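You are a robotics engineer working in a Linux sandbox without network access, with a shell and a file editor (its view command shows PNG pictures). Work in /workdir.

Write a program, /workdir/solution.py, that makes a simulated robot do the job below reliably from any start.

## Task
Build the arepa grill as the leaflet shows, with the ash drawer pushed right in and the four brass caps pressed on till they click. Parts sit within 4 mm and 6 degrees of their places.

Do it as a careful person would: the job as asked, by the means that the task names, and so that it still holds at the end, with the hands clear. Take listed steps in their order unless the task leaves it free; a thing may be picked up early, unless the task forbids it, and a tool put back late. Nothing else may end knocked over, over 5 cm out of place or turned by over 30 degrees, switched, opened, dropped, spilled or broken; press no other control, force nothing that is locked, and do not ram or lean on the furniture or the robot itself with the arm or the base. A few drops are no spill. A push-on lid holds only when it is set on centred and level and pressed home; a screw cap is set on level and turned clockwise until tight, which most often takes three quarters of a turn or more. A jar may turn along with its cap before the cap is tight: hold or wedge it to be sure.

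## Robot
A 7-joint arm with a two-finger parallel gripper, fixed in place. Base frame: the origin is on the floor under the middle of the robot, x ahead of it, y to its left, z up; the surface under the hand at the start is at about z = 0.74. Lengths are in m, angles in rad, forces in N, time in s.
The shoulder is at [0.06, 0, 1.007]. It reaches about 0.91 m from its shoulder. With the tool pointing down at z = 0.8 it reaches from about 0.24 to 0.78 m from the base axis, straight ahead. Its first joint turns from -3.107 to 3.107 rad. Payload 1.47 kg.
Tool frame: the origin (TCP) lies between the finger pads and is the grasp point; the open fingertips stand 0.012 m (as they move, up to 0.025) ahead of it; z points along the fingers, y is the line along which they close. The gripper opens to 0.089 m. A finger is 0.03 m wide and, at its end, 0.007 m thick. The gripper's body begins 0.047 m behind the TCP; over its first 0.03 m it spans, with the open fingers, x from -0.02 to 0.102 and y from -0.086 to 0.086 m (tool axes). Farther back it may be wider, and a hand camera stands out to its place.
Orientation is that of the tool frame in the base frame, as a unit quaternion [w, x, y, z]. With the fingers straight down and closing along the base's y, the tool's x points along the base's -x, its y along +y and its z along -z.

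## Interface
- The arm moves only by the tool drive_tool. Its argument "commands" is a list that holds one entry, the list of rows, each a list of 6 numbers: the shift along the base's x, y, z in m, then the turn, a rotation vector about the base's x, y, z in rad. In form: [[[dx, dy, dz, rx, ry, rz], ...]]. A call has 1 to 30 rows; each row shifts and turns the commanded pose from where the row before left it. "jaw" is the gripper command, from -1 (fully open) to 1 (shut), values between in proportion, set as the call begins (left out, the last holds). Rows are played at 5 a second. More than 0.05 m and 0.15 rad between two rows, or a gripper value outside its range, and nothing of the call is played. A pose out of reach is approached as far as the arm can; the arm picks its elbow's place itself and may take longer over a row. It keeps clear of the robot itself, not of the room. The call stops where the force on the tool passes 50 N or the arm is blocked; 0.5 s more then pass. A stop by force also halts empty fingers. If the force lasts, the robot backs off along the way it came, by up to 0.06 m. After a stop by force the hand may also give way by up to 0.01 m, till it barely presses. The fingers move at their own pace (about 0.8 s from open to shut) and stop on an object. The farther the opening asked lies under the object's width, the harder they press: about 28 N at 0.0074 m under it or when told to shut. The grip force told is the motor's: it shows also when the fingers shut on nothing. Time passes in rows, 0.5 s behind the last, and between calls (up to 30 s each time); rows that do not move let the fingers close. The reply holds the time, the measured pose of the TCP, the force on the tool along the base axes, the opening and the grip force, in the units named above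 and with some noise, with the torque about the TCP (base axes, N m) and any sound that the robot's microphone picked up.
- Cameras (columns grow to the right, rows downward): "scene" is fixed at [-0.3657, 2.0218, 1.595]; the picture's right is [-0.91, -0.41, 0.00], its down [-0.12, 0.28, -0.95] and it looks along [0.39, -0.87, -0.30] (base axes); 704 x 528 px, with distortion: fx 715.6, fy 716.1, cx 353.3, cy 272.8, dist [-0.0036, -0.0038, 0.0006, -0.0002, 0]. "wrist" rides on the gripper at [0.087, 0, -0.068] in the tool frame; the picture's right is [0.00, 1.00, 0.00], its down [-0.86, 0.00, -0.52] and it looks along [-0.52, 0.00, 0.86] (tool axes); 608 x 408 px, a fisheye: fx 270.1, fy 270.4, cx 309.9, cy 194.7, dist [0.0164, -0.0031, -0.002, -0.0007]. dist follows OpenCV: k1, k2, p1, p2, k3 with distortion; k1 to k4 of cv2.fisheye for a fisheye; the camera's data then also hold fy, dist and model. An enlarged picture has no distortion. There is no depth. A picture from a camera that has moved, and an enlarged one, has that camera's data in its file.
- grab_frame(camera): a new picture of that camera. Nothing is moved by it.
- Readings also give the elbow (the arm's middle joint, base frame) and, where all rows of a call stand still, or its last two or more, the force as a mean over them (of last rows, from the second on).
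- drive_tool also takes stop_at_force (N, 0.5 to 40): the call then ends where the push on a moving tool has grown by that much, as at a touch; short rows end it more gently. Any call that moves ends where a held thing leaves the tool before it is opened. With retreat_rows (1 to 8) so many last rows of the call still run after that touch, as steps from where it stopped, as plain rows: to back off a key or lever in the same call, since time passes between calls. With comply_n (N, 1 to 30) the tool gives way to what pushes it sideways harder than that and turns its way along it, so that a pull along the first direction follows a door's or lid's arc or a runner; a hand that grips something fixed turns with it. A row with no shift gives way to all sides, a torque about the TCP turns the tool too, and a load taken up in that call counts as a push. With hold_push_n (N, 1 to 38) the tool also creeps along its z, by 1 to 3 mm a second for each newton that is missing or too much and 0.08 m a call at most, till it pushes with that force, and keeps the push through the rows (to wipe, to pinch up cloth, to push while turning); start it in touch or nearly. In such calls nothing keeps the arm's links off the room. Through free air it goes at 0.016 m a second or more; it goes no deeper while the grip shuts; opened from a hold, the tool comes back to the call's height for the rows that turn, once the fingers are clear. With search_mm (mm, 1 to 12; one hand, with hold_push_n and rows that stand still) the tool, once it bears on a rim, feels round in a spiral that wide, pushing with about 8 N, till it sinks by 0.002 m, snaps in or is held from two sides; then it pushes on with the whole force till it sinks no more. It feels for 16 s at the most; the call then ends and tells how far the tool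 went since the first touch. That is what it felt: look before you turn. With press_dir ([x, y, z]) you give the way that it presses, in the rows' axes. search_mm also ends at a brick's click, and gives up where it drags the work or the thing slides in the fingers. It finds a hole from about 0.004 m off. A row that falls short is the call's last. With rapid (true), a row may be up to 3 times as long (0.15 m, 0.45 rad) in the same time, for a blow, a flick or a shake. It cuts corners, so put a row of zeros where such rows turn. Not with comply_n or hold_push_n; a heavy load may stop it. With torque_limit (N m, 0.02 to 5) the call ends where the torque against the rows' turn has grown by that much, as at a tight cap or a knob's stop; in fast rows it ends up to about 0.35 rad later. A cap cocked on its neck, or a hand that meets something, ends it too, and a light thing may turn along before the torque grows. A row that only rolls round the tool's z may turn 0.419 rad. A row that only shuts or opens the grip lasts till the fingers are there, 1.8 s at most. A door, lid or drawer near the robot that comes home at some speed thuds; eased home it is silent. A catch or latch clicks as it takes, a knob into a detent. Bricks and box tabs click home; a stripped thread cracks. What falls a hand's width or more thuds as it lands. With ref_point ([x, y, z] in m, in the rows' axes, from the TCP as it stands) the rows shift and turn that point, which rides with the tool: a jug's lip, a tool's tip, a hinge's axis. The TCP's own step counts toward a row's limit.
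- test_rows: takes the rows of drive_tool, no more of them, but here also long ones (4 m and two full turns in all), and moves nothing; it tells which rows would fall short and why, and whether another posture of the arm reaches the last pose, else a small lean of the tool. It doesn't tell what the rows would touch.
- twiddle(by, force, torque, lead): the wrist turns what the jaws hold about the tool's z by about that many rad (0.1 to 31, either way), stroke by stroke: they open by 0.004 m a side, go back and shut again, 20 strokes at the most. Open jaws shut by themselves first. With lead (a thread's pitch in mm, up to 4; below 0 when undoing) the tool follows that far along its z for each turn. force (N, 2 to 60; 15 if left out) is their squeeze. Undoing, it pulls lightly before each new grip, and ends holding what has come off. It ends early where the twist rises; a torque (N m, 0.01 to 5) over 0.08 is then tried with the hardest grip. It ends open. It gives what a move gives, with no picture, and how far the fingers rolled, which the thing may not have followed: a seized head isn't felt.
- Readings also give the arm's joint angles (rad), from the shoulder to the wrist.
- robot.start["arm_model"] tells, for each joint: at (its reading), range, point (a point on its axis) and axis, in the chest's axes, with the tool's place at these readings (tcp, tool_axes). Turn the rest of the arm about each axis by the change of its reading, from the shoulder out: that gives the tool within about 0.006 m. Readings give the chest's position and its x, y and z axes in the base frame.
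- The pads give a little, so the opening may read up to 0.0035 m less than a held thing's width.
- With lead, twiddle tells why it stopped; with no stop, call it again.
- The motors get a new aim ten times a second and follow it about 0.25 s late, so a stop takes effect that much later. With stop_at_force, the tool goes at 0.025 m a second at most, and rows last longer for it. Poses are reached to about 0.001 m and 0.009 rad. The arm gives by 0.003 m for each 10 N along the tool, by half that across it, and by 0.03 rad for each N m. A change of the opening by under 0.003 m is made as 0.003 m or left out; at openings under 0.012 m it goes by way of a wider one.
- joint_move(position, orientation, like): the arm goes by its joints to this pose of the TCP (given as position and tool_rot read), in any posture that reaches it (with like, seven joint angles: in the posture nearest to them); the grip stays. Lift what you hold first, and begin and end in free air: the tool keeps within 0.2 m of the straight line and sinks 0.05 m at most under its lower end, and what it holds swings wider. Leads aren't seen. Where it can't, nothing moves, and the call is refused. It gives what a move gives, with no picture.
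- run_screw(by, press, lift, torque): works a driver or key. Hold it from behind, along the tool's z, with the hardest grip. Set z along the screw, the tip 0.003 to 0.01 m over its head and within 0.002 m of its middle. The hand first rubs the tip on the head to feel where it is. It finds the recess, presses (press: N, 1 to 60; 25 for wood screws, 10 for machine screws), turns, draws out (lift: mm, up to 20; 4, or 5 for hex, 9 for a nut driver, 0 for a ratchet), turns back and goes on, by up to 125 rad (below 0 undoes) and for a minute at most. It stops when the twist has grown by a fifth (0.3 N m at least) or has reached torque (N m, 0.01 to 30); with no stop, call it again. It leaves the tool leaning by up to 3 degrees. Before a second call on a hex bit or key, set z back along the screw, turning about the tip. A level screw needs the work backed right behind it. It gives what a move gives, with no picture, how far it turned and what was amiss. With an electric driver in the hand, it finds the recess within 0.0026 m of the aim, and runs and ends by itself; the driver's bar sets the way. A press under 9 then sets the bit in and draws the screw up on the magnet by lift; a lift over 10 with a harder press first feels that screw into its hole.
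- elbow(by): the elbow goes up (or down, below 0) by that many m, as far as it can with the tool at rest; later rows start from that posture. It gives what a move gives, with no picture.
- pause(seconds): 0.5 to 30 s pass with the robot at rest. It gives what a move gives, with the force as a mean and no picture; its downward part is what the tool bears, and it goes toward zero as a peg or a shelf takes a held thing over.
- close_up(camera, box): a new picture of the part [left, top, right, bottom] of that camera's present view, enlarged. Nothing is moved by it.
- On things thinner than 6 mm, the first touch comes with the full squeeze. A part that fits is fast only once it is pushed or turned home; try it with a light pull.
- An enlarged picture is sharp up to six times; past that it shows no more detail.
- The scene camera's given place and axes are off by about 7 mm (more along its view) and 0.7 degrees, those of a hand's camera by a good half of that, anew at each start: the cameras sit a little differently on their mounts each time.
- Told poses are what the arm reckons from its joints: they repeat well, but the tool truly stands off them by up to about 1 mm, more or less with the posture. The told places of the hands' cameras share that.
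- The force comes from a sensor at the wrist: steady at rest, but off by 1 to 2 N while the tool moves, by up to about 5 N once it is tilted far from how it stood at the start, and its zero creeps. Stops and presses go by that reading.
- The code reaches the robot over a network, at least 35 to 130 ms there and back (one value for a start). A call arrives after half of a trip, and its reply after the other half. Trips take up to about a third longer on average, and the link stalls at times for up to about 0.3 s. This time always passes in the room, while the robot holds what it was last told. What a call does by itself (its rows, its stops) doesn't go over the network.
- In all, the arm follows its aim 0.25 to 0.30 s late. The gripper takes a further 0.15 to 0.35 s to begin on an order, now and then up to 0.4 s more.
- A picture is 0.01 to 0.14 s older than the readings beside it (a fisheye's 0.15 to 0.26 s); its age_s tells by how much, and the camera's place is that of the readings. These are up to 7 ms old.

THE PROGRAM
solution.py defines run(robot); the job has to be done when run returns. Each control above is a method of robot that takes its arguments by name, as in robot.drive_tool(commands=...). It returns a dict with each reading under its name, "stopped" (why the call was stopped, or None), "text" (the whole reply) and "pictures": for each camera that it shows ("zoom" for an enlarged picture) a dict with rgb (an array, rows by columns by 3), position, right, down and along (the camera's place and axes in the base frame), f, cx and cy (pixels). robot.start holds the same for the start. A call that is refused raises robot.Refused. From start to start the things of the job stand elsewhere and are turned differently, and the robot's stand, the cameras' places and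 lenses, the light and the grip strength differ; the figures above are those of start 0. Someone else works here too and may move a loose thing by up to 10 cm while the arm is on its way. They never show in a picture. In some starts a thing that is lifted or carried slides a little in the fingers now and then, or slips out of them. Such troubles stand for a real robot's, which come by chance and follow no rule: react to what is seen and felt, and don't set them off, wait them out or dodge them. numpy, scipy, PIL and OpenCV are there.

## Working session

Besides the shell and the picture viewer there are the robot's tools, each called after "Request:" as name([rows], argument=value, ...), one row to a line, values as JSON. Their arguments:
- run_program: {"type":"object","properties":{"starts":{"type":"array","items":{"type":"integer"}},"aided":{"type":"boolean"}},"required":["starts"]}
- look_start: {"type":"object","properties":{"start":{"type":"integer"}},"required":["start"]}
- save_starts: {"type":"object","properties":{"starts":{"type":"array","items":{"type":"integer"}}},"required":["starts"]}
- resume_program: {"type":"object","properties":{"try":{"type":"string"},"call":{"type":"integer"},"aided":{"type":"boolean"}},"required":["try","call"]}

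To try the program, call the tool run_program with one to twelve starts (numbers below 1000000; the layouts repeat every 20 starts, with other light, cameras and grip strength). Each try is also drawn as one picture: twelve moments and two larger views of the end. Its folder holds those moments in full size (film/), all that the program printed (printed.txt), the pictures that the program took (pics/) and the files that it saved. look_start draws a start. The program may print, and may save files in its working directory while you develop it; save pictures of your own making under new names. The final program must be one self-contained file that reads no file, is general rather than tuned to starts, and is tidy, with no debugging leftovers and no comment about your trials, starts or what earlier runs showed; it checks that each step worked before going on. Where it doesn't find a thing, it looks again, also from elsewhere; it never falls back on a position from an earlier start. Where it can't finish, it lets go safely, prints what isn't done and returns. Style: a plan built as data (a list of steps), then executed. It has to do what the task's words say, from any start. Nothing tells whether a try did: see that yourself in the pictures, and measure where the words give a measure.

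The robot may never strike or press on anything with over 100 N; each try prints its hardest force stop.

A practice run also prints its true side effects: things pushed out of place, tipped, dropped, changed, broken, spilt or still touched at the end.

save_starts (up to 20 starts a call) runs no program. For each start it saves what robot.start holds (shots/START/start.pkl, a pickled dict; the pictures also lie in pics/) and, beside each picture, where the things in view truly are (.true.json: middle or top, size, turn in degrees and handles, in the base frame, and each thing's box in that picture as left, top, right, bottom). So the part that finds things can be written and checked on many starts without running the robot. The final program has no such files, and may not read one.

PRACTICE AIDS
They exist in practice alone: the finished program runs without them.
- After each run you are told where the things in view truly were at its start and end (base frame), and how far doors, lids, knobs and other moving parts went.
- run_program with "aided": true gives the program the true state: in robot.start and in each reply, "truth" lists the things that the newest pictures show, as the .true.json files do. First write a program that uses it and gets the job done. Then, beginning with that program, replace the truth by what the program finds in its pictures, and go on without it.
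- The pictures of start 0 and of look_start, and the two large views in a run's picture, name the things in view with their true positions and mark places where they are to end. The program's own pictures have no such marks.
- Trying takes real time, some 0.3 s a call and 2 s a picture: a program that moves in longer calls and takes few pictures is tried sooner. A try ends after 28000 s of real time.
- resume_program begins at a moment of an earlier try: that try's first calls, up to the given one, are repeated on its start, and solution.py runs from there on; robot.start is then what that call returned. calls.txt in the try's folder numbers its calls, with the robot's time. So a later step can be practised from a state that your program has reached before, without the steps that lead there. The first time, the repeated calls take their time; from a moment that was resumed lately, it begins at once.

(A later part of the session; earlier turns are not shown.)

Request:
resume_program(try="020_start120", call=196, aided=true)

```text
start 120: the program ran to its end; ended at 450 s after 33 calls; force stops 0; side effects: none; picture: runs/022_start120/film.png
truly, at the start (base frame, m): grill base middle [0.522, 0.043, 0.757], turned -161.0 degrees; grooved corner post middle [0.435, 0.39, 0.813], turned -90.0 degrees; grooved corner post middle [0.435, 0.336, 0.813], turned -90.0 degrees; grooved corner post middle [0.435, 0.282, 0.813], turned -90.0 degrees; grooved corner post middle [0.435, 0.228, 0.813], turned -90.0 degrees; notched side panel middle [0.689, 0.315, 0.797], turned -90.0 degrees; ledged end panel middle [0.584, 0.315, 0.797], turned -90.0 degrees; notched side panel middle [0.639, 0.315, 0.797], turned -90.0 degrees; ledged end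 panel middle [0.531, 0.315, 0.797], turned -90.0 degrees; ash drawer middle [0.724, -0.5, 0.749], turned 17.0 degrees; charcoal grate middle [0.643, -0.213, 0.762], turned 1.0 degrees; grill bar middle [0.399, -0.368, 0.765], turned 0.0 degrees; grill bar middle [0.427, -0.368, 0.765], turned 0.0 degrees; grill bar middle [0.453, -0.368, 0.765], turned 0.0 degrees; grill bar middle [0.481, -0.368, 0.765], turned 0.0 degrees; grill bar middle [0.509, -0.368, 0.765], turned 0.0 degrees
truly, at the end (base frame, m): grill base middle [0.563, 0.019, 0.757], turned -114.0 degrees; grooved corner post middle [0.456, -0.048, 0.815], turned 155.0 degrees; grooved corner post middle [0.543, 0.143, 0.815], turned -115.0 degrees; grooved corner post middle [0.584, -0.105, 0.815], turned -114.0 degrees; grooved corner post middle [0.67, 0.086, 0.815], turned -114.0 degrees; notched side panel middle [0.689, 0.315, 0.797], turned -90.0 degrees; ledged end panel middle [0.584, 0.315, 0.797], turned -90.0 degrees; notched side panel middle [0.627, -0.01, 0.821], turned -114.0 degrees; ledged end panel middle [0.531, 0.315, 0.797], turned -90.0 degrees; ash drawer middle [0.724, -0.5, 0.749], turned 17.0 degrees; charcoal grate middle [0.643, -0.213, 0.762], turned 1.0 degrees; grill bar middle [0.399, -0.368, 0.765], turned 0.0 degrees; grill bar middle [0.427, -0.368, 0.765], turned 0.0 degrees; grill bar middle [0.453, -0.368, 0.765], turned 0.0 degrees; grill bar middle [0.481, -0.368, 0.765], turned 0.0 degrees; grill bar middle [0.509, -0.368, 0.765], turned 0.0 degrees
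                                                                                                                                                                                                                                                                                                                                                                                                                                                                                                                                                                                                                                                                                                                                                                                                                                                                                                                                                                                                                                                                                                                                                                                                                                                                                                                                                                                                                                                                                                                                                                                                                                                                                                                                                                                                                                                                                                                                                                                                                                                                                                                                                                                                                                                                                                                                                                                                                                                                                                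                                                                 END c229 t449 cpu15 real110 rss445
```

```bash
cd /workdir && sed -n 278,402p src/50_job.py
```

```text
        self.arm.move(pulled_in(self.arm.aim @ BACK_OFF), pace=0.4)

    @property
    def held(self):
        return self.part if self.part and self.part.carrier is self.arm else None

    @property
    def lost_hold(self):
        return self.held is not None and self.arm.opening < 0.4 * self.held_by.width

    def take(self, part, grip):
        """Picks a part up. A grip that fails is less likely to be chosen again."""
        arm, carrier = self.arm, part.carrier
        self.part, self.held_by, self.taken_from, self.taken_off = part, grip, part.pose, carrier
        part.failed_grips[id(grip)] += 2
        self.travel(self.standpoint(part, part.pose @ grip.entry @ BACK_OFF), grip.opening)
        if not self.sight_part(part):
            if carrier:
                self.locate(carrier)
            self.astray = apart(self.taken_from, part.pose)[0] < 4 * MM
            raise Trouble(f"the {part.name} was not where it had been")
        self.taken_from, self.astray = part.pose, carrier is None
        self.reach_in(part.pose @ grip.entry)
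        if grip.entry is not grip.pose:
            arm.feel(arm.aim @ shift(z=2 * MM), 4, stride=1 * MM)
        self.pinch(grip)
        part.carrier, part.local, part.least_support = arm, inv(grip.entry), SEEN
        arm.sounds, self.astray = "", False
        dangles = part.name == "side panel" and grip.width > 4 * MM and tilt_of(part.pose) > 10 * DEG
        if not arm.feel(shift(z=0.12 if dangles else KINDS[part.name].lift) @ arm.aim, 30) and not self.lost_hold:
            arm.feel(self.holding(self.taken_from), 10)
            self.let_go(carrier)
            raise Trouble(f"the {part.name} did not come free")
        part.failed_grips[id(grip)] -= 2
        self.check_grip()
        if dangles:
            self.sight_swing()

    def sight_swing(self):
        """Sees how far a side panel has swung down on the tooth by which it is held."""
        part = self.held
        view = self.arm.look_at(apply(part.pose, [0, 0, NOTCH_FLOOR * MM]) + box(0.1, 0.1, (-0.1, 0)))
        starts = [part.pose @ swung(angle * DEG) for angle in range(-120, 121, 10)]
        fits = [fit(part.shape, start, [view], HINGED, pivot=shift(z=NOTCH_FLOOR * MM))
                for start in starts if start[2, 2] > part.pose[2, 2] - 0.01]
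        part.pose = max(fits, key=lambda found: found.support).pose
        self.check_hold(view)

    def present_grip(self):
        return [self.held_by._replace(pose=inv(self.held.local), entry=inv(self.held.local))]

    def let_go(self, carrier=None):
        self.held.hand_over(carrier)
        self.open_and_leave(self.held_by)

    def check_grip(self):
        if self.lost_hold:
            raise Trouble(f"the {self.held.name} slipped out of the fingers")

    def holding(self, pose):
        """The tool's pose that gives the held part this pose."""
        return pose @ inv(self.held.local)

    def check_hold(self, view):
        plumb = inv(self.held.pose) @ hand(self.arm.pose[:3, 3], heading(self.arm.pose))
        if not self.sight(self.held, view, IN_HAND, pivot=plumb):
            raise Trouble(f"the {self.held.name} is not seen in the fingers")

    def put_down(self, pose, carrier=None):
        """Lowers the held part to a pose, or till it bears on something, and lets go."""
        self.travel(self.holding(shift(z=40 * MM) @ pose))
        self.arm.feel(self.holding(shift(z=-4 * MM) @ pose), 4)
        self.check_grip()
        self.let_go(carrier)

    def square_up(self):
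        """Stands a panel that is held by its faces on the bench, lets it settle between the fingers, and grips it anew."""
        arm, scene, part, grip = self.arm, self.scene, self.held, self.held_by
        part.local, others = inv(grip.pose), scene.solids(without=[part])
        for spot in free_spots(scene, part, np.eye(4), working_area([self.base.pose])[1]):
            tool = self.holding(spot)
            if handy(tool) and usable(scene, grip.opening, tool, others, 0.18):
                arm.move(self.raised(arm.aim, 0.26), pace=0.5)
                self.travel(shift(z=0.18) @ tool)
                arm.move(shift(z=60 * MM) @ tool, pace=0.5)
                arm.feel(shift(z=-4 * MM) @ tool, 4)
                arm.grip(9 * MM)
                arm.feel(tool, 4)
                arm.grip(0)
                self.check_grip()
                return arm.move(shift(z=30 * MM) @ tool, pace=0.3)

    def shift_part(self, part, move):
        """Moves a part to a spot on the bench, and sees how it has come to lie."""
        turned_over, self.seat = part.name in PANELS or part.pose[2, :3] @ move.release[2, :3] < np.cos(30 * DEG), None
        self.take(part, move.grip)
        self.put_down(move.release)
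        part.pose = move.spot
        if turned_over or not self.inspect(part):
            self.astray = True
            self.recover()

    def shove(self, part):
        """Moves a part that cannot be gripped to where there is more room, and sees how it has come to lie."""
        arm, (start, way) = self.arm, next(shoves(self.scene, part), (None, None))
        self.scene.caution = max(self.scene.caution - 1 / 3, 0)
        if start is None:
            raise Trouble(f"there is no grip for the {part.name}")
        self.part, self.taken_from, self.seat, self.astray = part, part.pose, None, True
        self.travel(start @ BACK_OFF, 0.0)
        self.reach_in(start)
        if lies_flat(part):
            arm.feel(shift(z=-14 * MM) @ start, 4, stride=1.5 * MM)
            arm.feel(shift(z=-3 * MM) @ arm.aim, 20)
        arm.feel(shift(*way) @ arm.aim, 15 if lies_flat(part) else 8)
        part.pose = shift(*arm.pose[:2, 3] - start[:2, 3]) @ part.pose
        arm.move(shift(*-3 * MM * unit(way)) @ arm.aim @ BACK_OFF, pace=0.4)
        self.recover()

    def resting_place(self, part):
        """Where to let go of a held part: where it lay, or, if it does not stand by itself there, in a free spot."""
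        if not self.taken_off and part.name not in PANELS:
            return self.taken_from
        spots = free_spots(self.scene, part, RESTS[part.name][-1], working_area([self.base.pose])[1])
        moves = moves_to(self.scene, part, part.pose, spots, self.present_grip())
```

```bash
cd /workdir && cat src/37_search.py
```

```text
# ----------------------------------------------------------------------- parts that have fallen

def resting(name, x=0, y=0):
    """A part's pose, turned by so many degrees, with its middle over the origin and its lowest point on it."""
    shape, pose = SHAPES[name], turn(x * DEG, y * DEG)
    return shift(*-apply(pose, shape.middle)[:2], -apply(pose, shape.corners)[:, 2].min()) @ pose


# The ways in which each part comes to lie on level ground, the handiest first.
RESTS = {name: [resting(name, *angles) for angles in turns] for name, turns in {
    "post": [(0, 90), (0, 0)], "side panel": [(90, 0)], "end panel": [(97.2, 0)], "drawer": [(0, 0)], "grate": [(0, 0)],
    "bar": [(0, 0)], "cap": [(0, 0), (0, 90), (0, 180)]}.items()}


def level_axes(shape, pose):
    """A frame within a posed shape: at its middle, with the base frame's axes."""
    return inv(pose) @ shift(*apply(pose, shape.middle))


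class Overhead(View):
    """A view of the bench, redrawn as if the camera had looked straight down, with the edges, the brass
    and the orange in it that belong neither to the bench's paint nor to a known thing."""

    SIZE, SLANTS = 600, 12

    def __init__(self, view, scene, part):
        def masks(*names):
            return grown(hidden_by(self, [(t.shape, t.pose) for t in scene.named(*names) if t is not part]), 2 * CELL)

        half, focal, eye = self.SIZE / 2, view.focal[0], view.pose[:3, 3]
        places = np.dstack([*(np.mgrid[:self.SIZE, :self.SIZE][::-1] - half) / focal, np.ones((self.SIZE, self.SIZE))])
        places = eye + places * [1, -1, -1] * (eye[2] - scene.height)
        pixels = view.project(places)
        super().__init__(dict(rgb=sample(view.rgb, pixels), f=focal, cx=half, cy=half, position=eye,
                              right=[1, 0, 0], down=[0, -1, 0], along=[0, 0, -1]), [], np.eye(4))
        self.seen = view.shows(pixels) & ~grown(hidden_by(self, view.hand), 2 * CELL) & (values_at(scene.to_clutter, places) > 0)
        colours = cv2.GaussianBlur(self.rgb.astype(np.float32), (0, 0), 1)
        redness, known = tint(colours, 0, 1), scene.solids(without=[part])
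        brass = (tint(colours, 1, 2) - 0.8 * redness > 0.55) & (np.abs(redness - 0.25) < 0.35)
        self.brass = cv2.GaussianBlur((brass & self.seen & ~masks("cap")).astype(np.float32), (0, 0), 5)
        orange = np.where(masks("rack", "holder"), np.interp(redness, [0.4, 0.7], [-1, 0.5]), np.interp(redness, [0.2, 0.5], [-1, 1]))
        self.orange = cv2.GaussianBlur(orange * (self.seen & ~masks("post", *PANELS)), (0, 0), 2)
        painted = shrunk(grown(redness < 0.42 * np.percentile(redness[self.seen], 10), CELL), 5 * CELL)
        slope = (self.slopes[0] + 1j * self.slopes[1]) / (colours.mean(axis=2, keepdims=True) + 25)
        slope = np.sqrt(ndimage.gaussian_filter((slope ** 2).mean(axis=2), 0.8))
        lines = cv2.Canny(*(np.rint(1000 * part).astype(np.int16) for part in (slope.real, slope.imag)), 20, 35, L2gradient=True)
        rows, columns = np.nonzero(self.seen & ~painted & (lines > 0))
        slant = np.angle(slope[rows, columns]) + np.pi / 2
        marks = [np.zeros((1, 4))]
        for thing in known:
            trace = Trace(self, *thing, [other for other in known if other is not thing], fillers=True)
            marks += [self.marks(trace.pixels + run * trace.tangent, np.angle(trace.tangent @ [1, 1j])) for run in range(-4, 5, 2)]
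        new = cKDTree(np.vstack(marks)).query(self.marks(np.column_stack([columns, rows]), slant))[0] > 2.5
        self.gaps = []
        for number in range(self.SLANTS):
            alike = new & (np.abs(wrap(slant - number * np.pi / self.SLANTS, np.pi)) < 14 * DEG)
            empty = np.ones((self.SIZE, self.SIZE), np.uint8)
            empty[rows[alike], columns[alike]] = 0
            self.gaps.append(np.minimum(cv2.distanceTransform(empty, cv2.DIST_L2, 5), 99))
        self.blur = self.field = None

    @staticmethod
    def marks(pixels, slants):
        return np.column_stack([pixels, 2.5 * np.cos(2 * slants), 2.5 * np.sin(2 * slants)])

    def cells(self, x, y, z):
        scale = self.focal[0] / np.minimum(z, -0.01)
        return tuple(np.clip(scale * part + self.SIZE / 2 + 0.5, 0, self.SIZE - 1).astype(int) for part in (y, -x))

    def brass_at(self, points):
        return self.brass[self.cells(*(points - self.pose[:3, 3]).T)]

    def orange_at(self, points, normals):
        """How much orange the flat faces cover, each given by some points on it and by its normal."""
        sight = points - self.pose[:3, 3, None, None]
        facing = np.abs((unit(sight.mean(axis=2).T) * normals).sum(axis=1))
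        return self.orange[self.cells(*sight)].mean(axis=1) * facing

    def edges_at(self, points, along, blur):
        """How much nearer than is usual thereabouts an edge runs to each point, in that point's direction."""
        if blur != self.blur:
            near = [np.exp(-gap ** 2 / (2 * blur ** 2)) for gap in self.gaps]
            self.blur, self.field = blur, np.array([(some - cv2.blur(some, (31, 31))) * self.seen for some in near])
        x, y, z = points - self.pose[:3, 3, None, None].astype(np.float32)
        slant = np.arctan2(along[1] * z - along[2] * y, along[2] * x - along[0] * z)
        return self.field[(np.rint(slant * self.SLANTS / np.pi).astype(int) % self.SLANTS, *self.cells(x, y, z))]


class Hunt:
    """A search for a part that lies more or less in one of its RESTS. A try is the place of the part's
    middle, two tilts and a yaw."""

    def __init__(self, name, rest, overheads, scene):
        shape, view = SHAPES[name], overheads[0]
        self.name, self.overheads, self.scene, self.rng = name, overheads, scene, np.random.default_rng(0)
        self.centred = shift(*-apply(rest, shape.middle)) @ rest
        skin = apply(self.centred, shape.skin(shape.radius / 5))
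        self.underside = skin[np.argsort(skin[:, 2] + 3 * MM * self.rng.random(len(skin)))[:40]]
        self.face = self.rng.permutation(skin)[:50]
        size = np.ptp(skin, axis=0) / 2
        tall = size[2] > 2 * size[:2].max()
        traces = [Trace(view, shape, shift(*view.pose[:3, 3] - shape.radius * place) @ self.centred, [])
                  for place in (box(2, 2, (6, 6))[::2] if tall else np.array([[0, 0, 6]]))]
        local, along = (np.vstack(parts) for parts in zip(*((trace.local, trace.along) for trace in traces)))
        few = self.rng.permutation(len(local))[:60]
        self.outline, self.along = apply(self.centred, local[few]), along[few]
        self.one_side = self.outline[:, size[:2].argmin()] > 0
        levers = np.maximum(size[1::-1], size[2])
        self.free = np.r_[1, 1, 1, levers > 20 * MM, name != "cap" or abs(rest[2, 2]) < 0.5]
        self.scale = np.r_[1, 1, 1.5, 1.5 / np.maximum(levers, 20 * MM), 1 / np.hypot(*size[:2])] * MM

    @staticmethod
    def placed(tries, points, shifted=True):
        turned = Rotation.from_euler("xyz", tries[:, 3:]).as_matrix() @ points.T + shifted * tries[:, :3, None]
        return np.moveaxis(turned.astype(np.float32), 1, 0)

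    def strewn(self, around, radius, ground, count=5000):
        """Tries round a place, most of them resting on the ground, which is a grid of heights."""
        rng, tries = self.rng, np.zeros((count, 6))
        tries[:, :2] = around + radius * rng.uniform(-1, 1, (count, 2)) * rng.random((count, 1)) ** 0.3
        tries[:, 3:5] = rng.laplace(0, 9 * DEG, (count, 2)) * (rng.random((count, 1)) < 0.7) * self.free[3:5]
        if self.name in PANELS:
            tries[:, 3:5] += rng.uniform(-90 * DEG, 90 * DEG, (count, 2)) * (rng.random((count, 2)) < [0.7, 0.25])
        tries[:, 5] = rng.uniform(-np.pi, np.pi, count) * self.free[5]
        points = np.moveaxis(self.placed(tries, self.underside), 0, -1)
        low, high = ((under - points[..., 2]).max(axis=1) for under in (self.scene.height, values_at(ground, points)))
        tries[:, 2] = low + (high - low) * np.minimum((1.5 if self.name in PANELS else 5) * rng.random(count), 1)
        return tries

    def merits(self, tries, blur):
        points, along = self.placed(tries, self.outline), self.placed(tries, self.along, shifted=False)
        values = np.mean([view.edges_at(points, along, blur) for view in self.overheads], axis=0)
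        one, other = values[:, self.one_side].mean(axis=1), values[:, ~self.one_side].mean(axis=1)
        merits = (one + other) / 2 - np.abs(one - other) / 4
        if self.name == "cap":
            merits = (merits + np.mean([view.brass_at(tries[:, :3]) for view in self.overheads], axis=0)) / 2
        if self.name in PANELS:
            face, normals = self.placed(tries, self.face), Rotation.from_euler("xyz", tries[:, 3:]).apply([0, 0, 1])
            merits = (merits + np.mean([view.orange_at(face, normals) for view in self.overheads], axis=0)) / 2
        sunk = self.scene.height - self.placed(tries, self.underside)[2].min(axis=1)
        return merits * (values_at(self.scene.to_edge, tries) > -10 * MM) * (sunk < 4 * MM)

    def best(self, around, radius, ground):
        """The likeliest poses, as (merit, pose) pairs."""
        batches = [self.strewn(around, radius, ground) for _ in range(30)]
        for blur in np.repeat((4, 3, 2.5) if self.name == "bar" else (4, 2.5, 1.5, 1.2), 3):
            merits = np.concatenate([self.merits(batch, blur) for batch in batches])
            tries = np.vstack(batches)
            chosen = best_apart(tries / self.scale, merits, 14, int(15 * blur + 10), 4000)
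            seeds, size = tries[chosen], (50, len(chosen), 6)
            steps = [self.rng.standard_normal(size) * self.rng.choice([0, 0.6, 1.5], size) for _ in range(4)]
            reversed_seeds = seeds * [1, 1, 1, -1, -1, 1] + [0, 0, 0, 0, 0, np.pi * self.free[5]]
            batches = [seeds, reversed_seeds, *(np.vstack(seeds + blur * self.free * self.scale * step) for step in steps)]
        seeds = np.vstack([seeds[:8], reversed_seeds[:2]])
        return [(merit, flat(*seed[:3], seed[5]) @ turn(y=seed[4]) @ turn(x=seed[3]) @ self.centred)
                for merit, seed in zip(self.merits(seeds, blur), seeds)]


Find = namedtuple("Find", "merit support pose fitter")


class Finder:
    """Looks for a part that has gone astray, among the known things of a scene."""

    def __init__(self, scene, part):
        self.scene, self.part, self.name, self.shape = scene, part, part.name, part.shape
        self.known, self.ground = scene.solids(without=[part]), scene.relief([part]) + scene.height
        self.twins = [other.middle() for other in scene.named(part.name) if other is not part]

    def judged(self, pose, views, spread, pivot, doubt=0.0):
        """A fit's support and pose. One in which the part would float, or sink into something, counts for less."""
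        pose, support, _ = fit(self.shape, pose, views, spread, self.known, pivot)
        if any(np.linalg.norm(apply(pose, self.shape.middle) - twin) < 9 * MM for twin in self.twins):
            return 0.0, pose
        gap = abs(self.scene.gaps(apply(pose, self.shape.skin(3 * MM)), self.known).min())
        return support - doubt - np.interp(gap, [2 * MM, 6 * MM], [0, 0.15]), pose

    def fit_in_place(self, pose, views):
        return self.judged(pose, views, np.repeat([0.8 * MM, 0.4 * DEG], 3), shift(*self.shape.middle))

    def fit_fallen(self, pose, views):
        """The part lying level on the ground, unless it plainly fits better otherwise."""
        shape, spans = self.shape, np.var(self.shape.corners, axis=0)
        turns = np.minimum(2.5 * MM / np.sqrt(spans.sum() - spans), 16 * DEG) * [1, self.name != "bar", self.name != "cap"]
        _, pose = free = self.judged(pose, views, np.r_[np.full(3, 3.5 * MM), turns], shift(*shape.middle), doubt=0.08)
        askew = min((pose @ inv(rest) for rest in RESTS[self.name]), key=tilt_of)
        height = np.percentile(values_at(self.ground, apply(pose, shape.skin(shape.radius / 5))), 70)
        if tilt_of(askew) > 20 * DEG or abs(height - askew[2, 3]) > 25 * MM:
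            return free
        level = flat(*apply(pose, shape.middle)[:2], height, yaw_of(askew)) @ inv(askew) @ pose
        level = self.judged(level, views, [3 * MM, 3 * MM, 0.5 * MM, 0, 0, 2 * DEG], level_axes(shape, level))
        return max(level, free, key=lambda pair: pair[0])

    def likeliest(self, views, around, guesses):
        """The likely finds at the likeliest place in views from three sides, be it round a place or at a guessed pose."""
        overheads = [Overhead(view, self.scene, self.part) for view in views]
        hints = [(0.35, pose, fitter) for pose in guesses for fitter in (self.fit_in_place, self.fit_fallen)]
        for rest in RESTS[self.name]:
            hints += [(*pair, self.fit_fallen) for pair in Hunt(self.name, rest, overheads, self.scene).best(around, 0.17, self.ground)]
        finds = sorted((Find(merit, *fitter(pose, views), fitter) for merit, pose, fitter in hints), key=lambda f: -f.merit - f.support)
        middles = np.array([apply(find.pose, self.shape.middle) for find in finds])
        if finds[0].merit + finds[0].support < 0.65:
            return []
        return [find for find, middle in zip(finds, middles) if np.linalg.norm(middle - middles[0]) < 30 * MM]

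    def surest(self, finds, views):
        """The support and pose of the find that close views bear out best, taken together and one by one."""
        def mended(support, pose):
            alone = [fit(self.shape, pose, [view], np.repeat([1 * MM, 0], 3), self.known).support for view in views]
            return (support + np.mean(alone)) / 2 * (support > 0.2), pose

        fits = sorted((find.fitter(find.pose, views) for find in finds), key=lambda pair: -pair[0])
        return max(itertools.starmap(mended, fits[:12]), key=lambda pair: pair[0])
```

```bash
cd /workdir && cut -c1-220 runs/022_start120/printed.txt | head -60
```

```text
  HUNT side panel c198 t377 from [627 -11 944]
    views 3: 0.87 [580 43 18] t90 | 0.67 [568 16 17] t90 | 0.48 [579 44 14] t90
    views 6: 0.86 [579 43 19] t90 | 0.49 [579 43 19] t90
    vs truth [0.0 -1.4 -0.7] tilt 90
== side panel 1 of 2 c211 t407 cpu14 real42 rss445
  take side panel [622.2 24.0 757.9] cost 7.0 lean 3 w 19 stretch 0.393 roll 30
  s1 c214 side panel sup 0.96/195 d[0.3 0.2 -0.2][-0.0 0.0 0.0] vs truth [0.3 -1.2 -1.0] yaw -0.3 tilt 90
  s2 c220 side panel (held) sup 0.77/229 d[0.0 -0.0 -0.0][-0.0 -0.0 -0.0] vs truth [0.2 -1.3 -0.3] yaw 0.3 tilt 24 slid [4.4 -0.7 -4.5]
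  swing: tilt 24 tool lean 3 w18.9
  s3 c222 side panel (held) sup 0.74/233 d[0.9 0.0 -0.4][-0.1 -1.3 0.1] vs truth [0.2 -0.7 -0.8] yaw 0.1 tilt 1 slid [3.7 0.1 -4.9]
  s4 c222 base sup 0.80/425 d[-0.3 0.1 0.0][0.0 0.0 0.1] vs truth [0.5 -1.3 3.7] yaw -0.4 tilt 0
    c225 t444 at [622.5 -8.2 886.4] F[-0.4 0.5 -2.4] w18.9 touch  
  let go at [-0.3 70.2 33.6] F[-0.4 0.5 -2.4] w18.9
  s5 c229 side panel sup 0.84/215 d[-0.1 -0.9 -0.5][-0.4 -0.2 0.2] vs truth [-0.1 -0.8 -0.8] yaw -0.2 tilt 0
                                                                                                                                                                                                                            
```

```bash
cd /workdir && cat src/45_scene.py
```

```text
# ------------------------------------------------------------------------------- what is known

class Thing:
    """A part or a fixture. Its pose is kept relative to what carries it, if anything does."""

    def __init__(self, name, pose, carrier=None):
        self.name, self.shape, self.carrier = name, SHAPES[name], carrier
        self.pose, self.failed_grips, self.least_support = pose, Counter(), SEEN

    @property
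    def pose(self):
        return self.local if self.carrier is None else self.carrier.pose @ self.local

    @pose.setter
    def pose(self, pose):
        self.local = pose if self.carrier is None else inv(self.carrier.pose) @ pose

    def hand_over(self, carrier):
        pose, self.carrier = self.pose, carrier
        self.pose = pose

    def corners(self):
        return apply(self.pose, self.shape.corners)

    def middle(self):
        return apply(self.pose, self.shape.middle)


class Scene:
    """The things of the job, the bench's top, and the clutter. The more caution (up to one), the wider a
    berth the hand gives them."""

    def __init__(self, height):
        self.height, self.things, self.caution = height, [], 1.0
        self.to_edge = self.to_clutter = np.ones(GRID.shape[:2])

    def named(self, *names):
        return [thing for thing in self.things if thing.name in names]

    def group(self, thing):
        """A thing and all that it carries."""
        return [other for other in self.things if thing in (other, other.carrier)]

    def group_shape(self, thing):
        return loaded_shape(thing.name, [(other.name, other.local) for other in self.things if other.carrier is thing])

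    def solids(self, without=()):
        return [(thing.shape, thing.pose) for thing in self.things if thing not in without]

    def cover(self, things):
        return np.any([np.zeros(GRID.shape[:2], bool)] + [footprint(t.shape, t.pose) for t in things], axis=0)

    def clutter_heights(self):
        return np.clip(0.08 - 2 * self.to_clutter, 0.08, 0.22)

    def relief(self, without):
        """How high above the bench things stand in each cell."""
        heights = np.where(self.to_clutter < 0, self.clutter_heights(), 0).astype(np.float32)
        for shape, pose in self.solids(without):
            for solid in (apply(pose, solid) for solid in shape.solids):
                under = filled(heights.shape, cell_of(solid))
                heights[under] = np.maximum(heights[under], solid[:, 2].max() - self.height)
        return heights

    def gaps(self, points, solids):
        """About how far each point is from the solids and the bench."""
        gaps = points[:, 2] - self.height
        for shape, pose in solids:
            local = apply(inv(pose), points)
            near = np.flatnonzero(shape.beside(local, 20 * MM))
            gaps[near] = np.minimum(gaps[near], shape.distance(local[near]))
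        return gaps

    def room(self, tool, opening, solids):
        """How much room the hand has to spare among the solids, the clutter and the bench."""
        points, needed = arm_points(tool, opening)
        aside = values_at(self.to_clutter, points) - (30 * self.caution - 20) * MM
        over = points[:, 2] - self.height - values_at(self.clutter_heights(), points)
        return (np.minimum(self.gaps(points, solids), np.maximum(aside, over)) - needed * (0.3 + 0.7 * self.caution)).min()


# ---------------------------------------------------------------------------------------- grips

# pose: the tool's pose in the part. entry: the same as the fingers go in and out.
Grip = namedtuple("Grip", "cost pose entry width opening")
QUARTERS, HALVES, TWELFTHS = range(0, 360, 90), (0, 180), range(0, 360, 30)


def grips(point, yaws, width, opening, leans=(0,), cost=0.0):
    """Grips with the fingertips at a point of a part; millimetres and degrees."""
    poses = [(lean, hand(np.array(point) * MM, yaw * DEG, lean * DEG) @ shift(z=-fingertip(width * MM)))
             for yaw in yaws for lean in leans]
    return [Grip(cost + abs(lean) / 30, pose, pose, width * MM, opening * MM) for lean, pose in poses]


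def lying_grips(rest, points, yaws, turns, depths, width, steepest=55):
    """Grips that reach so deep past points of a part that lies in a rest, shifted aside to clear the ground.
    The first points and depths are the best."""
    found, leans = [], [lean * DEG for lean in (0, 20, -20, 35, -35, 45, -45, 55, -55) if abs(lean) <= steepest]
    for point, depth, yaw, lean in itertools.product(points, depths, yaws, leans):
        tip = hand(apply(rest, np.multiply(point, MM)), yaw * DEG, lean) @ shift(z=depth * MM)
        lacking = 15 * MM * abs(np.sin(lean)) + 1.2 * MM - tip[2, 3]
        pose = inv(rest) @ tip @ shift(x=lacking / np.sin(lean) if lacking > 0 else 0, z=-fingertip(width * MM))
        cost = 5 + abs(lean) + points.index(point) / 3 + 2 * depths.index(depth)
        for turned, spare in itertools.product([turn(z=angle * DEG) @ pose for angle in turns], (20, 9)):
            found.append(Grip(cost - spare / 10, turned, turned, width * MM, (width + spare) * MM))
    return found


def face_grips(offsets=(0,), leans=(0, 25, 45), cost=0.0):
    """Grips on the faces of a panel, at places along its top. Those that lean along it reach a little farther."""
    found = []
    for offset, yaw, lean in itertools.product(offsets, HALVES, leans):
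        x, depth = offset + 25 * np.sin(lean * DEG) * np.cos(yaw * DEG), np.interp(abs(lean), [0, 25, 45], [32, 24, 15])
        found += grips((x, 0, PANEL_TOP - depth), [yaw], 3, 26, [lean], cost + abs(offset) / 40)
    return found


def edge_grips(half_length):
    """Grips on the faces of a panel that reach over its ends or its foot."""
    edges = [(shift(x * MM, 0, z * MM) @ turn(y=angle * DEG) @ shift(z=-(PANEL_TOP - 8) * MM), offsets)
             for x, z, angle, offsets in ((half_length, 47, 90, (0, 25, -25)), (-half_length, 47, -90, (0, 25, -25)),
                                          (0, 0, 180, (0, 45, -45)))]
    return [grip._replace(pose=edge @ grip.pose, entry=edge @ grip.pose)
            for edge, offsets in edges for grip in face_grips(offsets, (0, 25, -25), 8)]


def corner_grips(point, slopes, width, opening):
    """Grips that close along a panel, with a corner of the pads at a point (or its twin across the panel), and
    the fingers at so many degrees to the panel's face."""
    poses = [turn(z=side * DEG) @ shift(*np.multiply(point, MM)) @ turn(x=-slope * DEG)
             @ hand((0, 15 * MM * np.sign(89 - slope), fingertip(width * MM)), yaw * DEG)
             for slope, side, yaw in itertools.product(slopes, HALVES, (90, 270))]
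    return [Grip(7 + number / 8 + abs(point[0]) / 20, pose, pose, width * MM, opening * MM) for number, pose in enumerate(poses)]


def swung(angle):
    """A side panel's turn about the line of its teeth."""
    return shift(z=(NOTCH_FLOOR + 4) * MM) @ turn(x=angle) @ shift(z=-(NOTCH_FLOOR + 4) * MM)


def dangling_grips():
    """Grips on a tooth of a side panel that lies flat. The panel swings down as it is lifted."""
    return [grip._replace(pose=swung(-np.sign(grip.pose[1, 2]) * (np.arccos(-grip.pose[2, 2]) - 20 * DEG)) @ grip.pose)
            for x in (0, 30, -30, 60, -60) for grip in corner_grips((x, -0.6, NOTCH_FLOOR + 1.7), (90, 110), 19, 23)]


def ledge_grips():
    """Grips that carry an end panel which lies flat by the ledge that is uppermost."""
    faces = [turn(z=side * DEG) @ shift(0, 2.7 * MM, (LEDGE_TOP - 1.5) * MM) @ turn(x=-90 * DEG) for side in HALVES]
    upright = [grip for x, lean in itertools.product((0, 22, -22), (0, 20, -20, 35, -35, 48, -48))
               for grip in grips((x, 0, 15 * abs(np.sin(lean * DEG))), HALVES, 3, 20, [lean], 6 + abs(x) / 20)]
    upright += grips((0, 0, 0), (90, 270), 80, 88.8, cost=7)
    return [grip._replace(pose=face @ grip.pose, entry=face @ grip.pose) for face in faces for grip in upright]


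def tooth_grips():
    """Grips on the middle tooth of a side panel. They can lean across the panel, and so reach farthest."""
    return [grip for lean in (15, 25, 35)
            for grip in grips((0, 0, NOTCH_FLOOR + 1 + 1.5 * np.tan(lean * DEG)), (90, 270), 19, 23, [lean], 1.5)]


def wall_grips():
    """Grips on the drawer's walls; they do to carry it, but not to slide it in."""
    walls = [((0, DRAWER_BACK - 1.3), 0, 1.0), ((0, DRAWER_FRONT + 1.3), 0, 1.0), ((73.5, 14), 90, 0.8), ((-73.5, 14), 90, 0.8)]
    found = []
    for (middle, along, length), side, lean, offset in itertools.product(walls, (0, 180), (0, 20, 35, 48), (0, 20, 42)):
        yaw = (along + side) * DEG
        x, y = np.array(middle) + (12 - offset * length) * np.array([np.cos(yaw), np.sin(yaw)])
        found += grips((x, y, 4.5 + 15 * np.sin(lean * DEG)), [along + side], 2.6, 26, [lean], 0.5 + offset / 25)
    return found


@lru_cache(maxsize=None)
def rib_grips(sense):
    """Grips on the ribs of the base. A pinch does to slide it (sense 0) but not to turn it; for that the
    fingers stay apart, and bear on the rib from either side like a spanner."""
    found = []
    for middle, along, width in (((0, STOP_Y), 0, 5), ((RAIL_X, 0), 90, 7.2), ((-RAIL_X, 0), 90, 7.2)):
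        for yaw, offset in itertools.product((along, along + 180), [0] if sense else range(-40, 41, 20)):
            point = apply(flat(*middle, PLATE_TOP + 2, along * DEG), [offset, 0, 0])
            if sense:
                bearing_on, loose = grips(point, (yaw + 62 * sense, yaw + 48 * sense), 70, 70)
                found.append(bearing_on._replace(entry=loose.pose))
            else:
                found += grips(point, [yaw], width, 26)
    return found


# grips: those with which the part can be put in its place. turns: the yaws that leave it looking the
# same. mouth: how far above its seat it meets the grill. play: how far above its seat it may be let
# go. lift: how far it is drawn out of its packing.
Kind = namedtuple("Kind", "grips turns mouth play lift")
KINDS = {
    "post": Kind(grips((0, 0, 78), QUARTERS, 22, 42)
                 + lying_grips(RESTS["post"][0], [(0, 0, z) for z in (72, 95, 52, 35)], HALVES, QUARTERS, (7, -1.5), 22),
                 QUARTERS, 20 * MM, 9 * MM, 25 * MM),
    "side panel": Kind(face_grips() + tooth_grips() + face_grips((0, 35, -35, 68, -68), (0, 25, -25), 5) + dangling_grips(),
                       HALVES, 95 * MM, 22 * MM, 25 * MM),
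    "end panel": Kind(face_grips() + face_grips((0, 30, -30), (0, 25, -25), 5)
                      + corner_grips((0, 2.7, LEDGE_TOP - 1.5), (45, 37, 55), 80, 88.8), HALVES, 95 * MM, 22 * MM, 25 * MM),
    "drawer": Kind(grips((0, KNOB_Y - 5, 7.5), [-90], 30, 50, (-18,)), [0], 10 * MM, 25 * MM, 10 * MM),
    "grate": Kind(grips((0, 0, 22), (90, 270), 11.4, 40, (0, 20)), HALVES, 67 * MM, 12 * MM, 10 * MM),
    "bar": Kind(grips((0, 0, -4.5), (90, 270), 9.8, 18, (0, 18))
                + lying_grips(RESTS["bar"][0], [(0, y, 0) for y in (0, 25, -25, 45, -45)], [90], HALVES, [4.5], 9.8, 35),
                HALVES, 10 * MM, 5.5 * MM, 15 * MM),
    "cap": Kind(grips((0, 0, 3), TWELFTHS, 28, 48), TWELFTHS, 8 * MM, 6.5 * MM, 10 * MM),
}
CARRYING_GRIPS = {name: kind.grips for name, kind in KINDS.items()} | {
    "side panel": face_grips((0, 35, -35, 68, -68), (0, 25, -25)) + edge_grips(99.5),
    "end panel": face_grips((0, 30, -30), (0, 25, -25)) + edge_grips(64.5) + ledge_grips(),
    "drawer": KINDS["drawer"].grips + wall_grips(),
    "cap": (KINDS["cap"].grips + lying_grips(RESTS["cap"][0], [(0, 0, 9)], [0], TWELFTHS, [3.5], 28, 35)
            + [grip for rest in RESTS["cap"][1:] for grip in lying_grips(rest, [(0, 0, 6)], HALVES, TWELFTHS, [4.5], 28)])}
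MOST_ASKEW = {name: (62 if name in PANELS else 28) * DEG for name in KINDS}
BACK_OFF = shift(z=-58 * MM)


def usable(scene, opening, tool, solids, rise):
    """Whether the hand can come to a pose, work there, and rise from it."""
    return (all(within_reach(pose) for pose in (tool, tool @ BACK_OFF, shift(z=rise) @ tool))
            and all(scene.room(tool @ shift(z=-back * MM), opening, solids) > 0 for back in (0, 28, 58)))


def can_take(scene, part, grip, pose):
    """Whether a grip can be used to lift a part that is so posed, or holds it already."""
    if isinstance(part.carrier, Arm):
        return True
    tool, solids = pose @ grip.entry, [*scene.solids(without=[part]), (part.shape, pose)]
    return handy(tool, askew=MOST_ASKEW[part.name]) and usable(scene, grip.opening, tool, solids, KINDS[part.name].lift)


def choose_grip(scene, part, choices, goals, start=None, bend=WELL_BENT):
    """The best grip that serves where the part is and, with the wrist so much bent, at one of the goals; and that goal."""
    start, askew, others = part.pose if start is None else start, MOST_ASKEW[part.name], scene.solids(without=[part])
    taking = start @ np.reshape([grip.entry for grip in choices], (-1, 1, 4, 4))
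    leaving = np.array(goals) @ np.reshape([grip.pose for grip in choices], (-1, 1, 4, 4))
    strain = 3 * np.maximum(25 * DEG - np.minimum(wrist_bend(taking), wrist_bend(leaving)), 0)

    def cost(pair):
        grip, rolls = choices[pair[0]], abs(wrist_roll(taking[pair[0], 0])) + abs(wrist_roll(leaving[tuple(pair)]))
        return grip.cost + 0.3 * rolls + strain[tuple(pair)] + 100 * goals[pair[1]][2, 3] + part.failed_grips[id(grip)]

    @lru_cache(maxsize=None)
    def lifts(number):
        return can_take(scene, part, choices[number], start)

    for i, j in sorted(np.argwhere(handy(taking, askew=askew) & handy(leaving, bend, askew)), key=cost):
        if lifts(i) and usable(scene, choices[i].opening, leaving[i, j], others, KINDS[part.name].mouth + 20 * MM):
            return choices[i], goals[j]
    return None


# ------------------------------------------------------------------------- room on the bench

COARSE = GRID[::2, ::2]


def lattice(x, y, spacing=12):
    """Points that fill a rectangle, given as for box()."""
    (x0, y0, _), (x1, y1, _) = box(x, y, 0)[[0, -1]]
    xs, ys = (np.linspace(a, b, int((b - a) / spacing) + 2) for a, b in ((x0, x1), (y0, y1)))
    return MM * np.array([(x, y, 0) for x in xs for y in ys])


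def least_under(field, points, yaws):
    """For each yaw and each coarse cell: the field's least value under the points, laid there."""
    field, result = field[::2, ::2].astype(np.float32), []
    for yaw in yaws:
        cells = np.rint(apply(turn(z=yaw), points)[:, :2] / (2 * CELL)).astype(int)
        kernel = np.zeros([2 * np.abs(cells).max() + 1] * 2, np.uint8)
        kernel[tuple((cells + len(kernel) // 2).T)] = 1
        result.append(cv2.erode(field, kernel))
    return np.array(result)


def free_spots(scene, part, rest, kept_free):
    """Poses in which a part can lie in a rest on the bench with room round it, the nearest first."""
    others = [thing for thing in scene.things if thing is not part]
    field = np.minimum.reduce([distance_from(scene.cover(others)), distance_from(kept_free) + 15 * MM,
                               scene.to_clutter - 15 * MM, scene.to_edge + 10 * MM])
    size = apply(rest, part.shape.corners).max(axis=0) / MM
    yaws = yaw_of(part.pose @ inv(rest)) + np.array([0] if abs(size[0] - size[1]) < 1 else TWELFTHS) * DEG
    room = least_under(field, lattice(*size[:2]), yaws)[:, ::4, ::4]
    places = COARSE[::4, ::4]
    out = np.linalg.norm(places - SHOULDER[:2], axis=2)
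    cost = (np.linalg.norm(places - part.middle()[:2], axis=2) + 0.05 * np.abs(wrap(yaws - yaws[0]))[:, None, None]
            + 10 * np.maximum(45 * MM - room, 0) + 3 * np.maximum(out - 0.58, 0))
    spots = np.argwhere((room > 10 * MM) & (out > 0.28) & (out < 0.78))
    spots = spots[np.argsort(cost[tuple(spots.T)])[:400]]
    return [flat(*places[i, j], scene.height, yaws[k]) @ rest for k, i, j in spots]


Move = namedtuple("Move", "grip release spot")


def releases(part, spot):
    """The poses in which a part can be let go so that it comes to lie in a spot: in it or just over it,
    or, if it is a panel, raised about one of its edges."""
    poses = [shift(z=drop * MM) @ spot for drop in (0, 6, 12)]
    if part.name in PANELS:
        end, angle = part.shape.corners[:, 0].max(), 65 * DEG
        edges = (shift(), turn(x=-angle)), (shift(z=PANEL_TOP * MM), turn(x=angle)), (shift(end), turn(z=-angle)), (shift(-end), turn(z=angle))
        poses = [spot, *(spot @ edge @ raising @ inv(edge) for edge, raising in edges)]
    return [pose @ turn(z=angle * DEG) for pose in poses for angle in KINDS[part.name].turns]


def moves_to(scene, part, start, spots, choices=None):
    """The moves by which a part can be taken from a pose to each of the spots."""
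    choices = [grip for grip in choices or CARRYING_GRIPS[part.name] if can_take(scene, part, grip, start)]
    for spot in spots if choices else ():
        choice = choose_grip(scene, part, choices, releases(part, spot), start)
        if choice:
            yield Move(*choice, spot)


def first_move(scene, part, kept_free, suits):
    """The first of the moves that bring a part to lie handily in a free spot that suits; or None."""
    spots = [free_spots(scene, part, rest, kept_free) for rest in RESTS[part.name]]
    good = list(itertools.islice(filter(suits, spots[0]), 120))
    for move in moves_to(scene, part, part.pose, good):
        return move
    staging = [move for some in spots for move in itertools.islice(moves_to(scene, part, part.pose, some[::5]), 8)]
    return next((move for move in staging if any(moves_to(scene, part, move.spot, good[::5]))), staging[0] if staging else None)


def lies_flat(part):
    return part.name in PANELS and abs(part.pose[2, 1]) > np.cos(25 * DEG)


def pushing_poses(part, skin, yaw):
    """Where the shut fingers can begin to move a part toward a yaw: on top of a panel that lies flat, else behind the part."""
    middle, low = part.middle(), skin[:, 2].min()
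    if lies_flat(part):
        places = [apply(part.pose, part.shape.middle + (x * MM, 0, z * MM)) + (0, 0, 5 * MM)
                  for x in (0, 25, -25, 50, -50) for z in (5, 30, -33)]
    else:
        along = flat(*middle[:2], 0, yaw)
        places = [apply(along, [apply(inv(along), skin)[:, 0].min() - 22 * MM, 0, z]) for z in (low + 3 * MM, middle[2])]
    return [hand(place + (0, 0, 15 * MM * np.sin(lean * DEG)), yaw + side * DEG, lean * DEG) @ shift(z=-fingertip(0))
            for place, lean, side in itertools.product(places, (0, 25, 45), QUARTERS)]


def shoves(scene, part):
    """The poses between which the shut fingers can move a part out of a tight place: first to where it can
    be gripped, and to the roomiest place first."""
    others, skin = scene.solids(without=[part]), apply(part.pose, part.shape.skin(part.shape.radius / 12))
    room = distance_from(scene.relief([part]) > skin[:, 2].min() - scene.height + 10 * MM)
    room = np.minimum.reduce([room, scene.to_edge - 40 * MM, scene.to_clutter - 50 * MM])
    tightest, options = min(scene.gaps(skin + (0, 0, 4 * MM), others).min(), 0) - 1 * MM, []
    for yaw in np.arange(0, 360, 15) * DEG:
        for step in range(1, 17):
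            way = 10 * MM * step * np.array([np.cos(yaw), np.sin(yaw), 0])
            cluttered = values_at(scene.to_clutter, skin + way).min() < min(values_at(scene.to_clutter, skin).min(), 0)
            if cluttered or scene.gaps(skin + way + (0, 0, 4 * MM), others).min() < tightest:
                break
            if step % 2 == 0:
                options.append((step * MM - np.minimum(values_at(room, skin + way), 60 * MM).mean(), yaw, way))

    @lru_cache(maxsize=None)
    def starts(yaw):
        return [tool for tool in pushing_poses(part, skin, yaw) if handy(tool) and usable(scene, 0, tool, scene.solids(), 0)]

    for choosy, (_, yaw, way) in itertools.product((True, False), sorted(options, key=lambda option: option[0])):
        grips_there = (grip for grip in (*KINDS[part.name].grips, *CARRYING_GRIPS[part.name])
                       if can_take(scene, part, grip, shift(*way) @ part.pose))
        if starts(yaw) and (not choosy or any(grips_there)):
            way = way + (0 if lies_flat(part) else 12 * MM) * unit(way)
            for tool in starts(yaw):
                if all(usable(scene, 0, shift(*done * way) @ tool, others, 0) for done in np.linspace(0.15, 1, 7)):
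                    yield tool, way


def over_bare_bench(scene, start, end, without):
    """The corners of a way between two places that leads as little as may be over other things or near the edge."""
    places = GRID[::6, ::6]
    out = np.linalg.norm(places - SHOULDER[:2], axis=2)
    clear = np.minimum(distance_from(scene.relief(without) > 20 * MM), scene.to_edge - 50 * MM)[::6, ::6]
    toll = (1 + 6 * np.clip(1 - clear / 0.05, 0, 2) + 30 * ((out < 0.27) | (out > 0.74))).ravel()
    one, other = cKDTree(places.reshape(-1, 2)).query_pairs(14 * CELL, output_type="ndarray").T
    places = places.reshape(-1, 2)
    lengths = np.linalg.norm(places[one] - places[other], axis=1) * (toll[one] + toll[other])
    first, last = (np.linalg.norm(places - place[:2], axis=1).argmin() for place in (start, end))
    graph = sparse.csr_matrix((lengths, (one, other)), shape=(len(places),) * 2)
    path, onward = [first], csgraph.dijkstra(graph, directed=False, indices=last, return_predecessors=True)[1]
    while onward[path[-1]] >= 0:
        path.append(onward[path[-1]])
    return cv2.approxPolyDP(places[path].astype(np.float32), 15 * MM, False)[:, 0]


BASE_AREA = lattice(125, 90)
FEET = box(SOCKET_X, SOCKET_Y, 0) * MM
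LANE_AREA = lattice(78, (-245, -90))
DRAWER_SEAT = part_pose(0, STOP_Y - 2.5 - DRAWER_BACK, PLATE_TOP)
DRAWER_RUN = 145 * MM


def workable(base, spare=0):
    """Whether the arm reaches all of the grill, and can slide the drawer in, with the base so posed."""
    knob = base @ DRAWER_SEAT @ KINDS["drawer"].grips[0].pose
    entry = base @ shift(y=-DRAWER_RUN, z=0.06) @ DRAWER_SEAT @ KINDS["drawer"].grips[0].pose
    corners = apply(base, box(SOCKET_X, SOCKET_Y, (240, 240))[::2] * MM)
    return (max(abs(wrist_roll(knob)), abs(wrist_roll(entry))) < (160 - 10 * spare) * DEG
            and 0.17 + 0.02 * spare < stretch(entry) < 0.6
            and all(stretch(hand(corner, 0)) < 0.62 - 0.02 * spare for corner in corners))


SENSES = (None, 0, 1, -1)


def shortest_ways(allowed, toll, start):
    """The cost of the way from start to each allowed (yaw, x, y) cell, and the node before each node.

    Each cell has a node for each of the SENSES: let go, being slid, being turned left, or right."""
    count = len(toll)
    nodes, cells = np.full(allowed.shape, -1, np.int32), np.arange(count, dtype=np.int32)
    nodes[allowed] = cells
    ends = np.tile(cells[:, None], (len(SENSES), 1, 10))
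    lengths = np.full(ends.shape, 0.1)
    for layer, sense in list(enumerate(SENSES))[1:]:
        ends[0, :, layer] += layer * count
        for link, move in enumerate(itertools.product([sense], (-1, 0, 1), (-1, 0, 1))):
            end = np.roll(nodes, np.negative(move), axis=(0, 1, 2))[allowed]
            end = np.where(end < 0, cells, end)
            ends[layer, :, link] = layer * count + end
            lengths[layer, :, link] = np.linalg.norm(np.multiply(move, (8, 5, 5))) * MM * toll[end]
    graph = sparse.csr_matrix((lengths.ravel(), ends.ravel(), np.arange(0, ends.size + 1, 10, dtype=np.int32)))
    way, before = csgraph.dijkstra(graph, indices=nodes[start], return_predecessors=True)
    return way[:count], before


def base_route(scene, reluctance):
    """The legs, each a sense and a list of poses, by which the base is brought to where it can be built
    up with the drawer's lane free.

    The route keeps off what is fixed, and keeps the feet on the bench. Caps and the grate are gone round where that is cheap. The base
    stays where it is unless another place is better by the reluctance."""
    base = scene.named("base")[0]
    about = [thing for thing in scene.things if thing not in scene.group(base)]
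    yaws = yaw_of(base.pose) + np.arange(0, 360, 5) * DEG
    fixed = scene.cover([thing for thing in about if thing.name not in ("cap", "grate")])
    fixed = np.minimum(distance_from(fixed), scene.to_clutter - 10 * MM)
    grate = distance_from(scene.cover([thing for thing in about if thing.name == "grate"]))
    room, inland = least_under(fixed, BASE_AREA, yaws), least_under(scene.to_edge, FEET, yaws)
    start = (0, *np.rint((base.pose[:2, 3] - COARSE[0, 0]) / (2 * CELL)).astype(int))
    allowed = ((room > min(room[start], 3 * MM) - 3 * MM) & (inland > min(inland[start], 20 * MM) - 6 * MM)
               & (np.linalg.norm(COARSE - base.pose[:2, 3], axis=2) < 0.22))
    k, i, j = np.nonzero(allowed)
    places, angles = COARSE[i, j] - COARSE[start[1:]] + base.pose[:2, 3], yaws[k]

    def lack(field, area, wanted):
        return np.clip(1 - least_under(field, area, yaws)[allowed] / wanted, 0, 1) ** 2

    def caps_near(area, wanted):
        count = 0
        for cap in (thing for thing in about if thing.name == "cap"):
            local = ((cap.pose[:2, 3] - places) @ [1, 1j]) * np.exp(-1j * angles)
            local = np.column_stack([local.real, local.imag])
            gap = np.linalg.norm(local - np.clip(local, area[0, :2], area[-1, :2]), axis=1)
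            count = count + np.clip((wanted - gap) / (12 * MM) + 1, 0, 1)
        return count

    toll = (1 + 25 * np.clip(1 - room[allowed] / 0.02, 0, 1.5) ** 2 + 6 * caps_near(BASE_AREA, 0.022)
            + 8 * lack(grate, BASE_AREA, 0.02) + 40 * lack(scene.to_edge, FEET, 0.045))
    way, before = shortest_ways(allowed, toll, start)
    unfit = (6 * lack(fixed, BASE_AREA, 0.025) + 12 * lack(fixed, LANE_AREA, 0.025)
             + 8 * lack(scene.to_clutter, BASE_AREA, 0.04) + 6 * lack(scene.to_edge, BASE_AREA, 0.015)
             + 0.5 * (caps_near(BASE_AREA, 0.056) + caps_near(LANE_AREA, 0.022))
             + lack(grate, BASE_AREA, 0.02) + lack(grate, LANE_AREA, 0.02) + reluctance * (way > 0))
    goals = np.flatnonzero((np.abs(wrap(angles + 90 * DEG)) < 70 * DEG) & np.isfinite(way))
    for node in goals[np.argsort((way + unfit)[goals])]:
        if workable(flat(*places[node], scene.height, angles[node]), spare=way[node] > 0):
            path, legs = [node], []
            while before[path[0]] >= 0:
                path.insert(0, before[path[0]])
            for sense, leg in itertools.groupby(path, lambda node: SENSES[node // len(way)]):
                cells = np.array(list(leg)) % len(way)
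                steps = np.pad(np.column_stack([places[cells], np.unwrap(angles[cells])]), ((2, 2), (0, 0)), mode="edge")
                steps = ndimage.gaussian_filter1d(steps, 1.2, axis=0)
                legs.append((sense, [flat(x, y, scene.height, yaw) for x, y, yaw in steps]))
            return legs[1::2]
    raise Trouble("there is no room to build the grill")


def working_area(route):
    """The cells that the base sweeps along some poses, and those that the hand needs round the last."""
    def area(pose, points):
        return filled(GRID.shape[:2], cell_of(apply(pose, points)))

    swept = grown(np.any([area(pose, BASE_AREA) for pose in route], axis=0) | area(route[-1], LANE_AREA), 12 * MM)
    return swept, grown(area(route[-1], BASE_AREA), 40 * MM)
```

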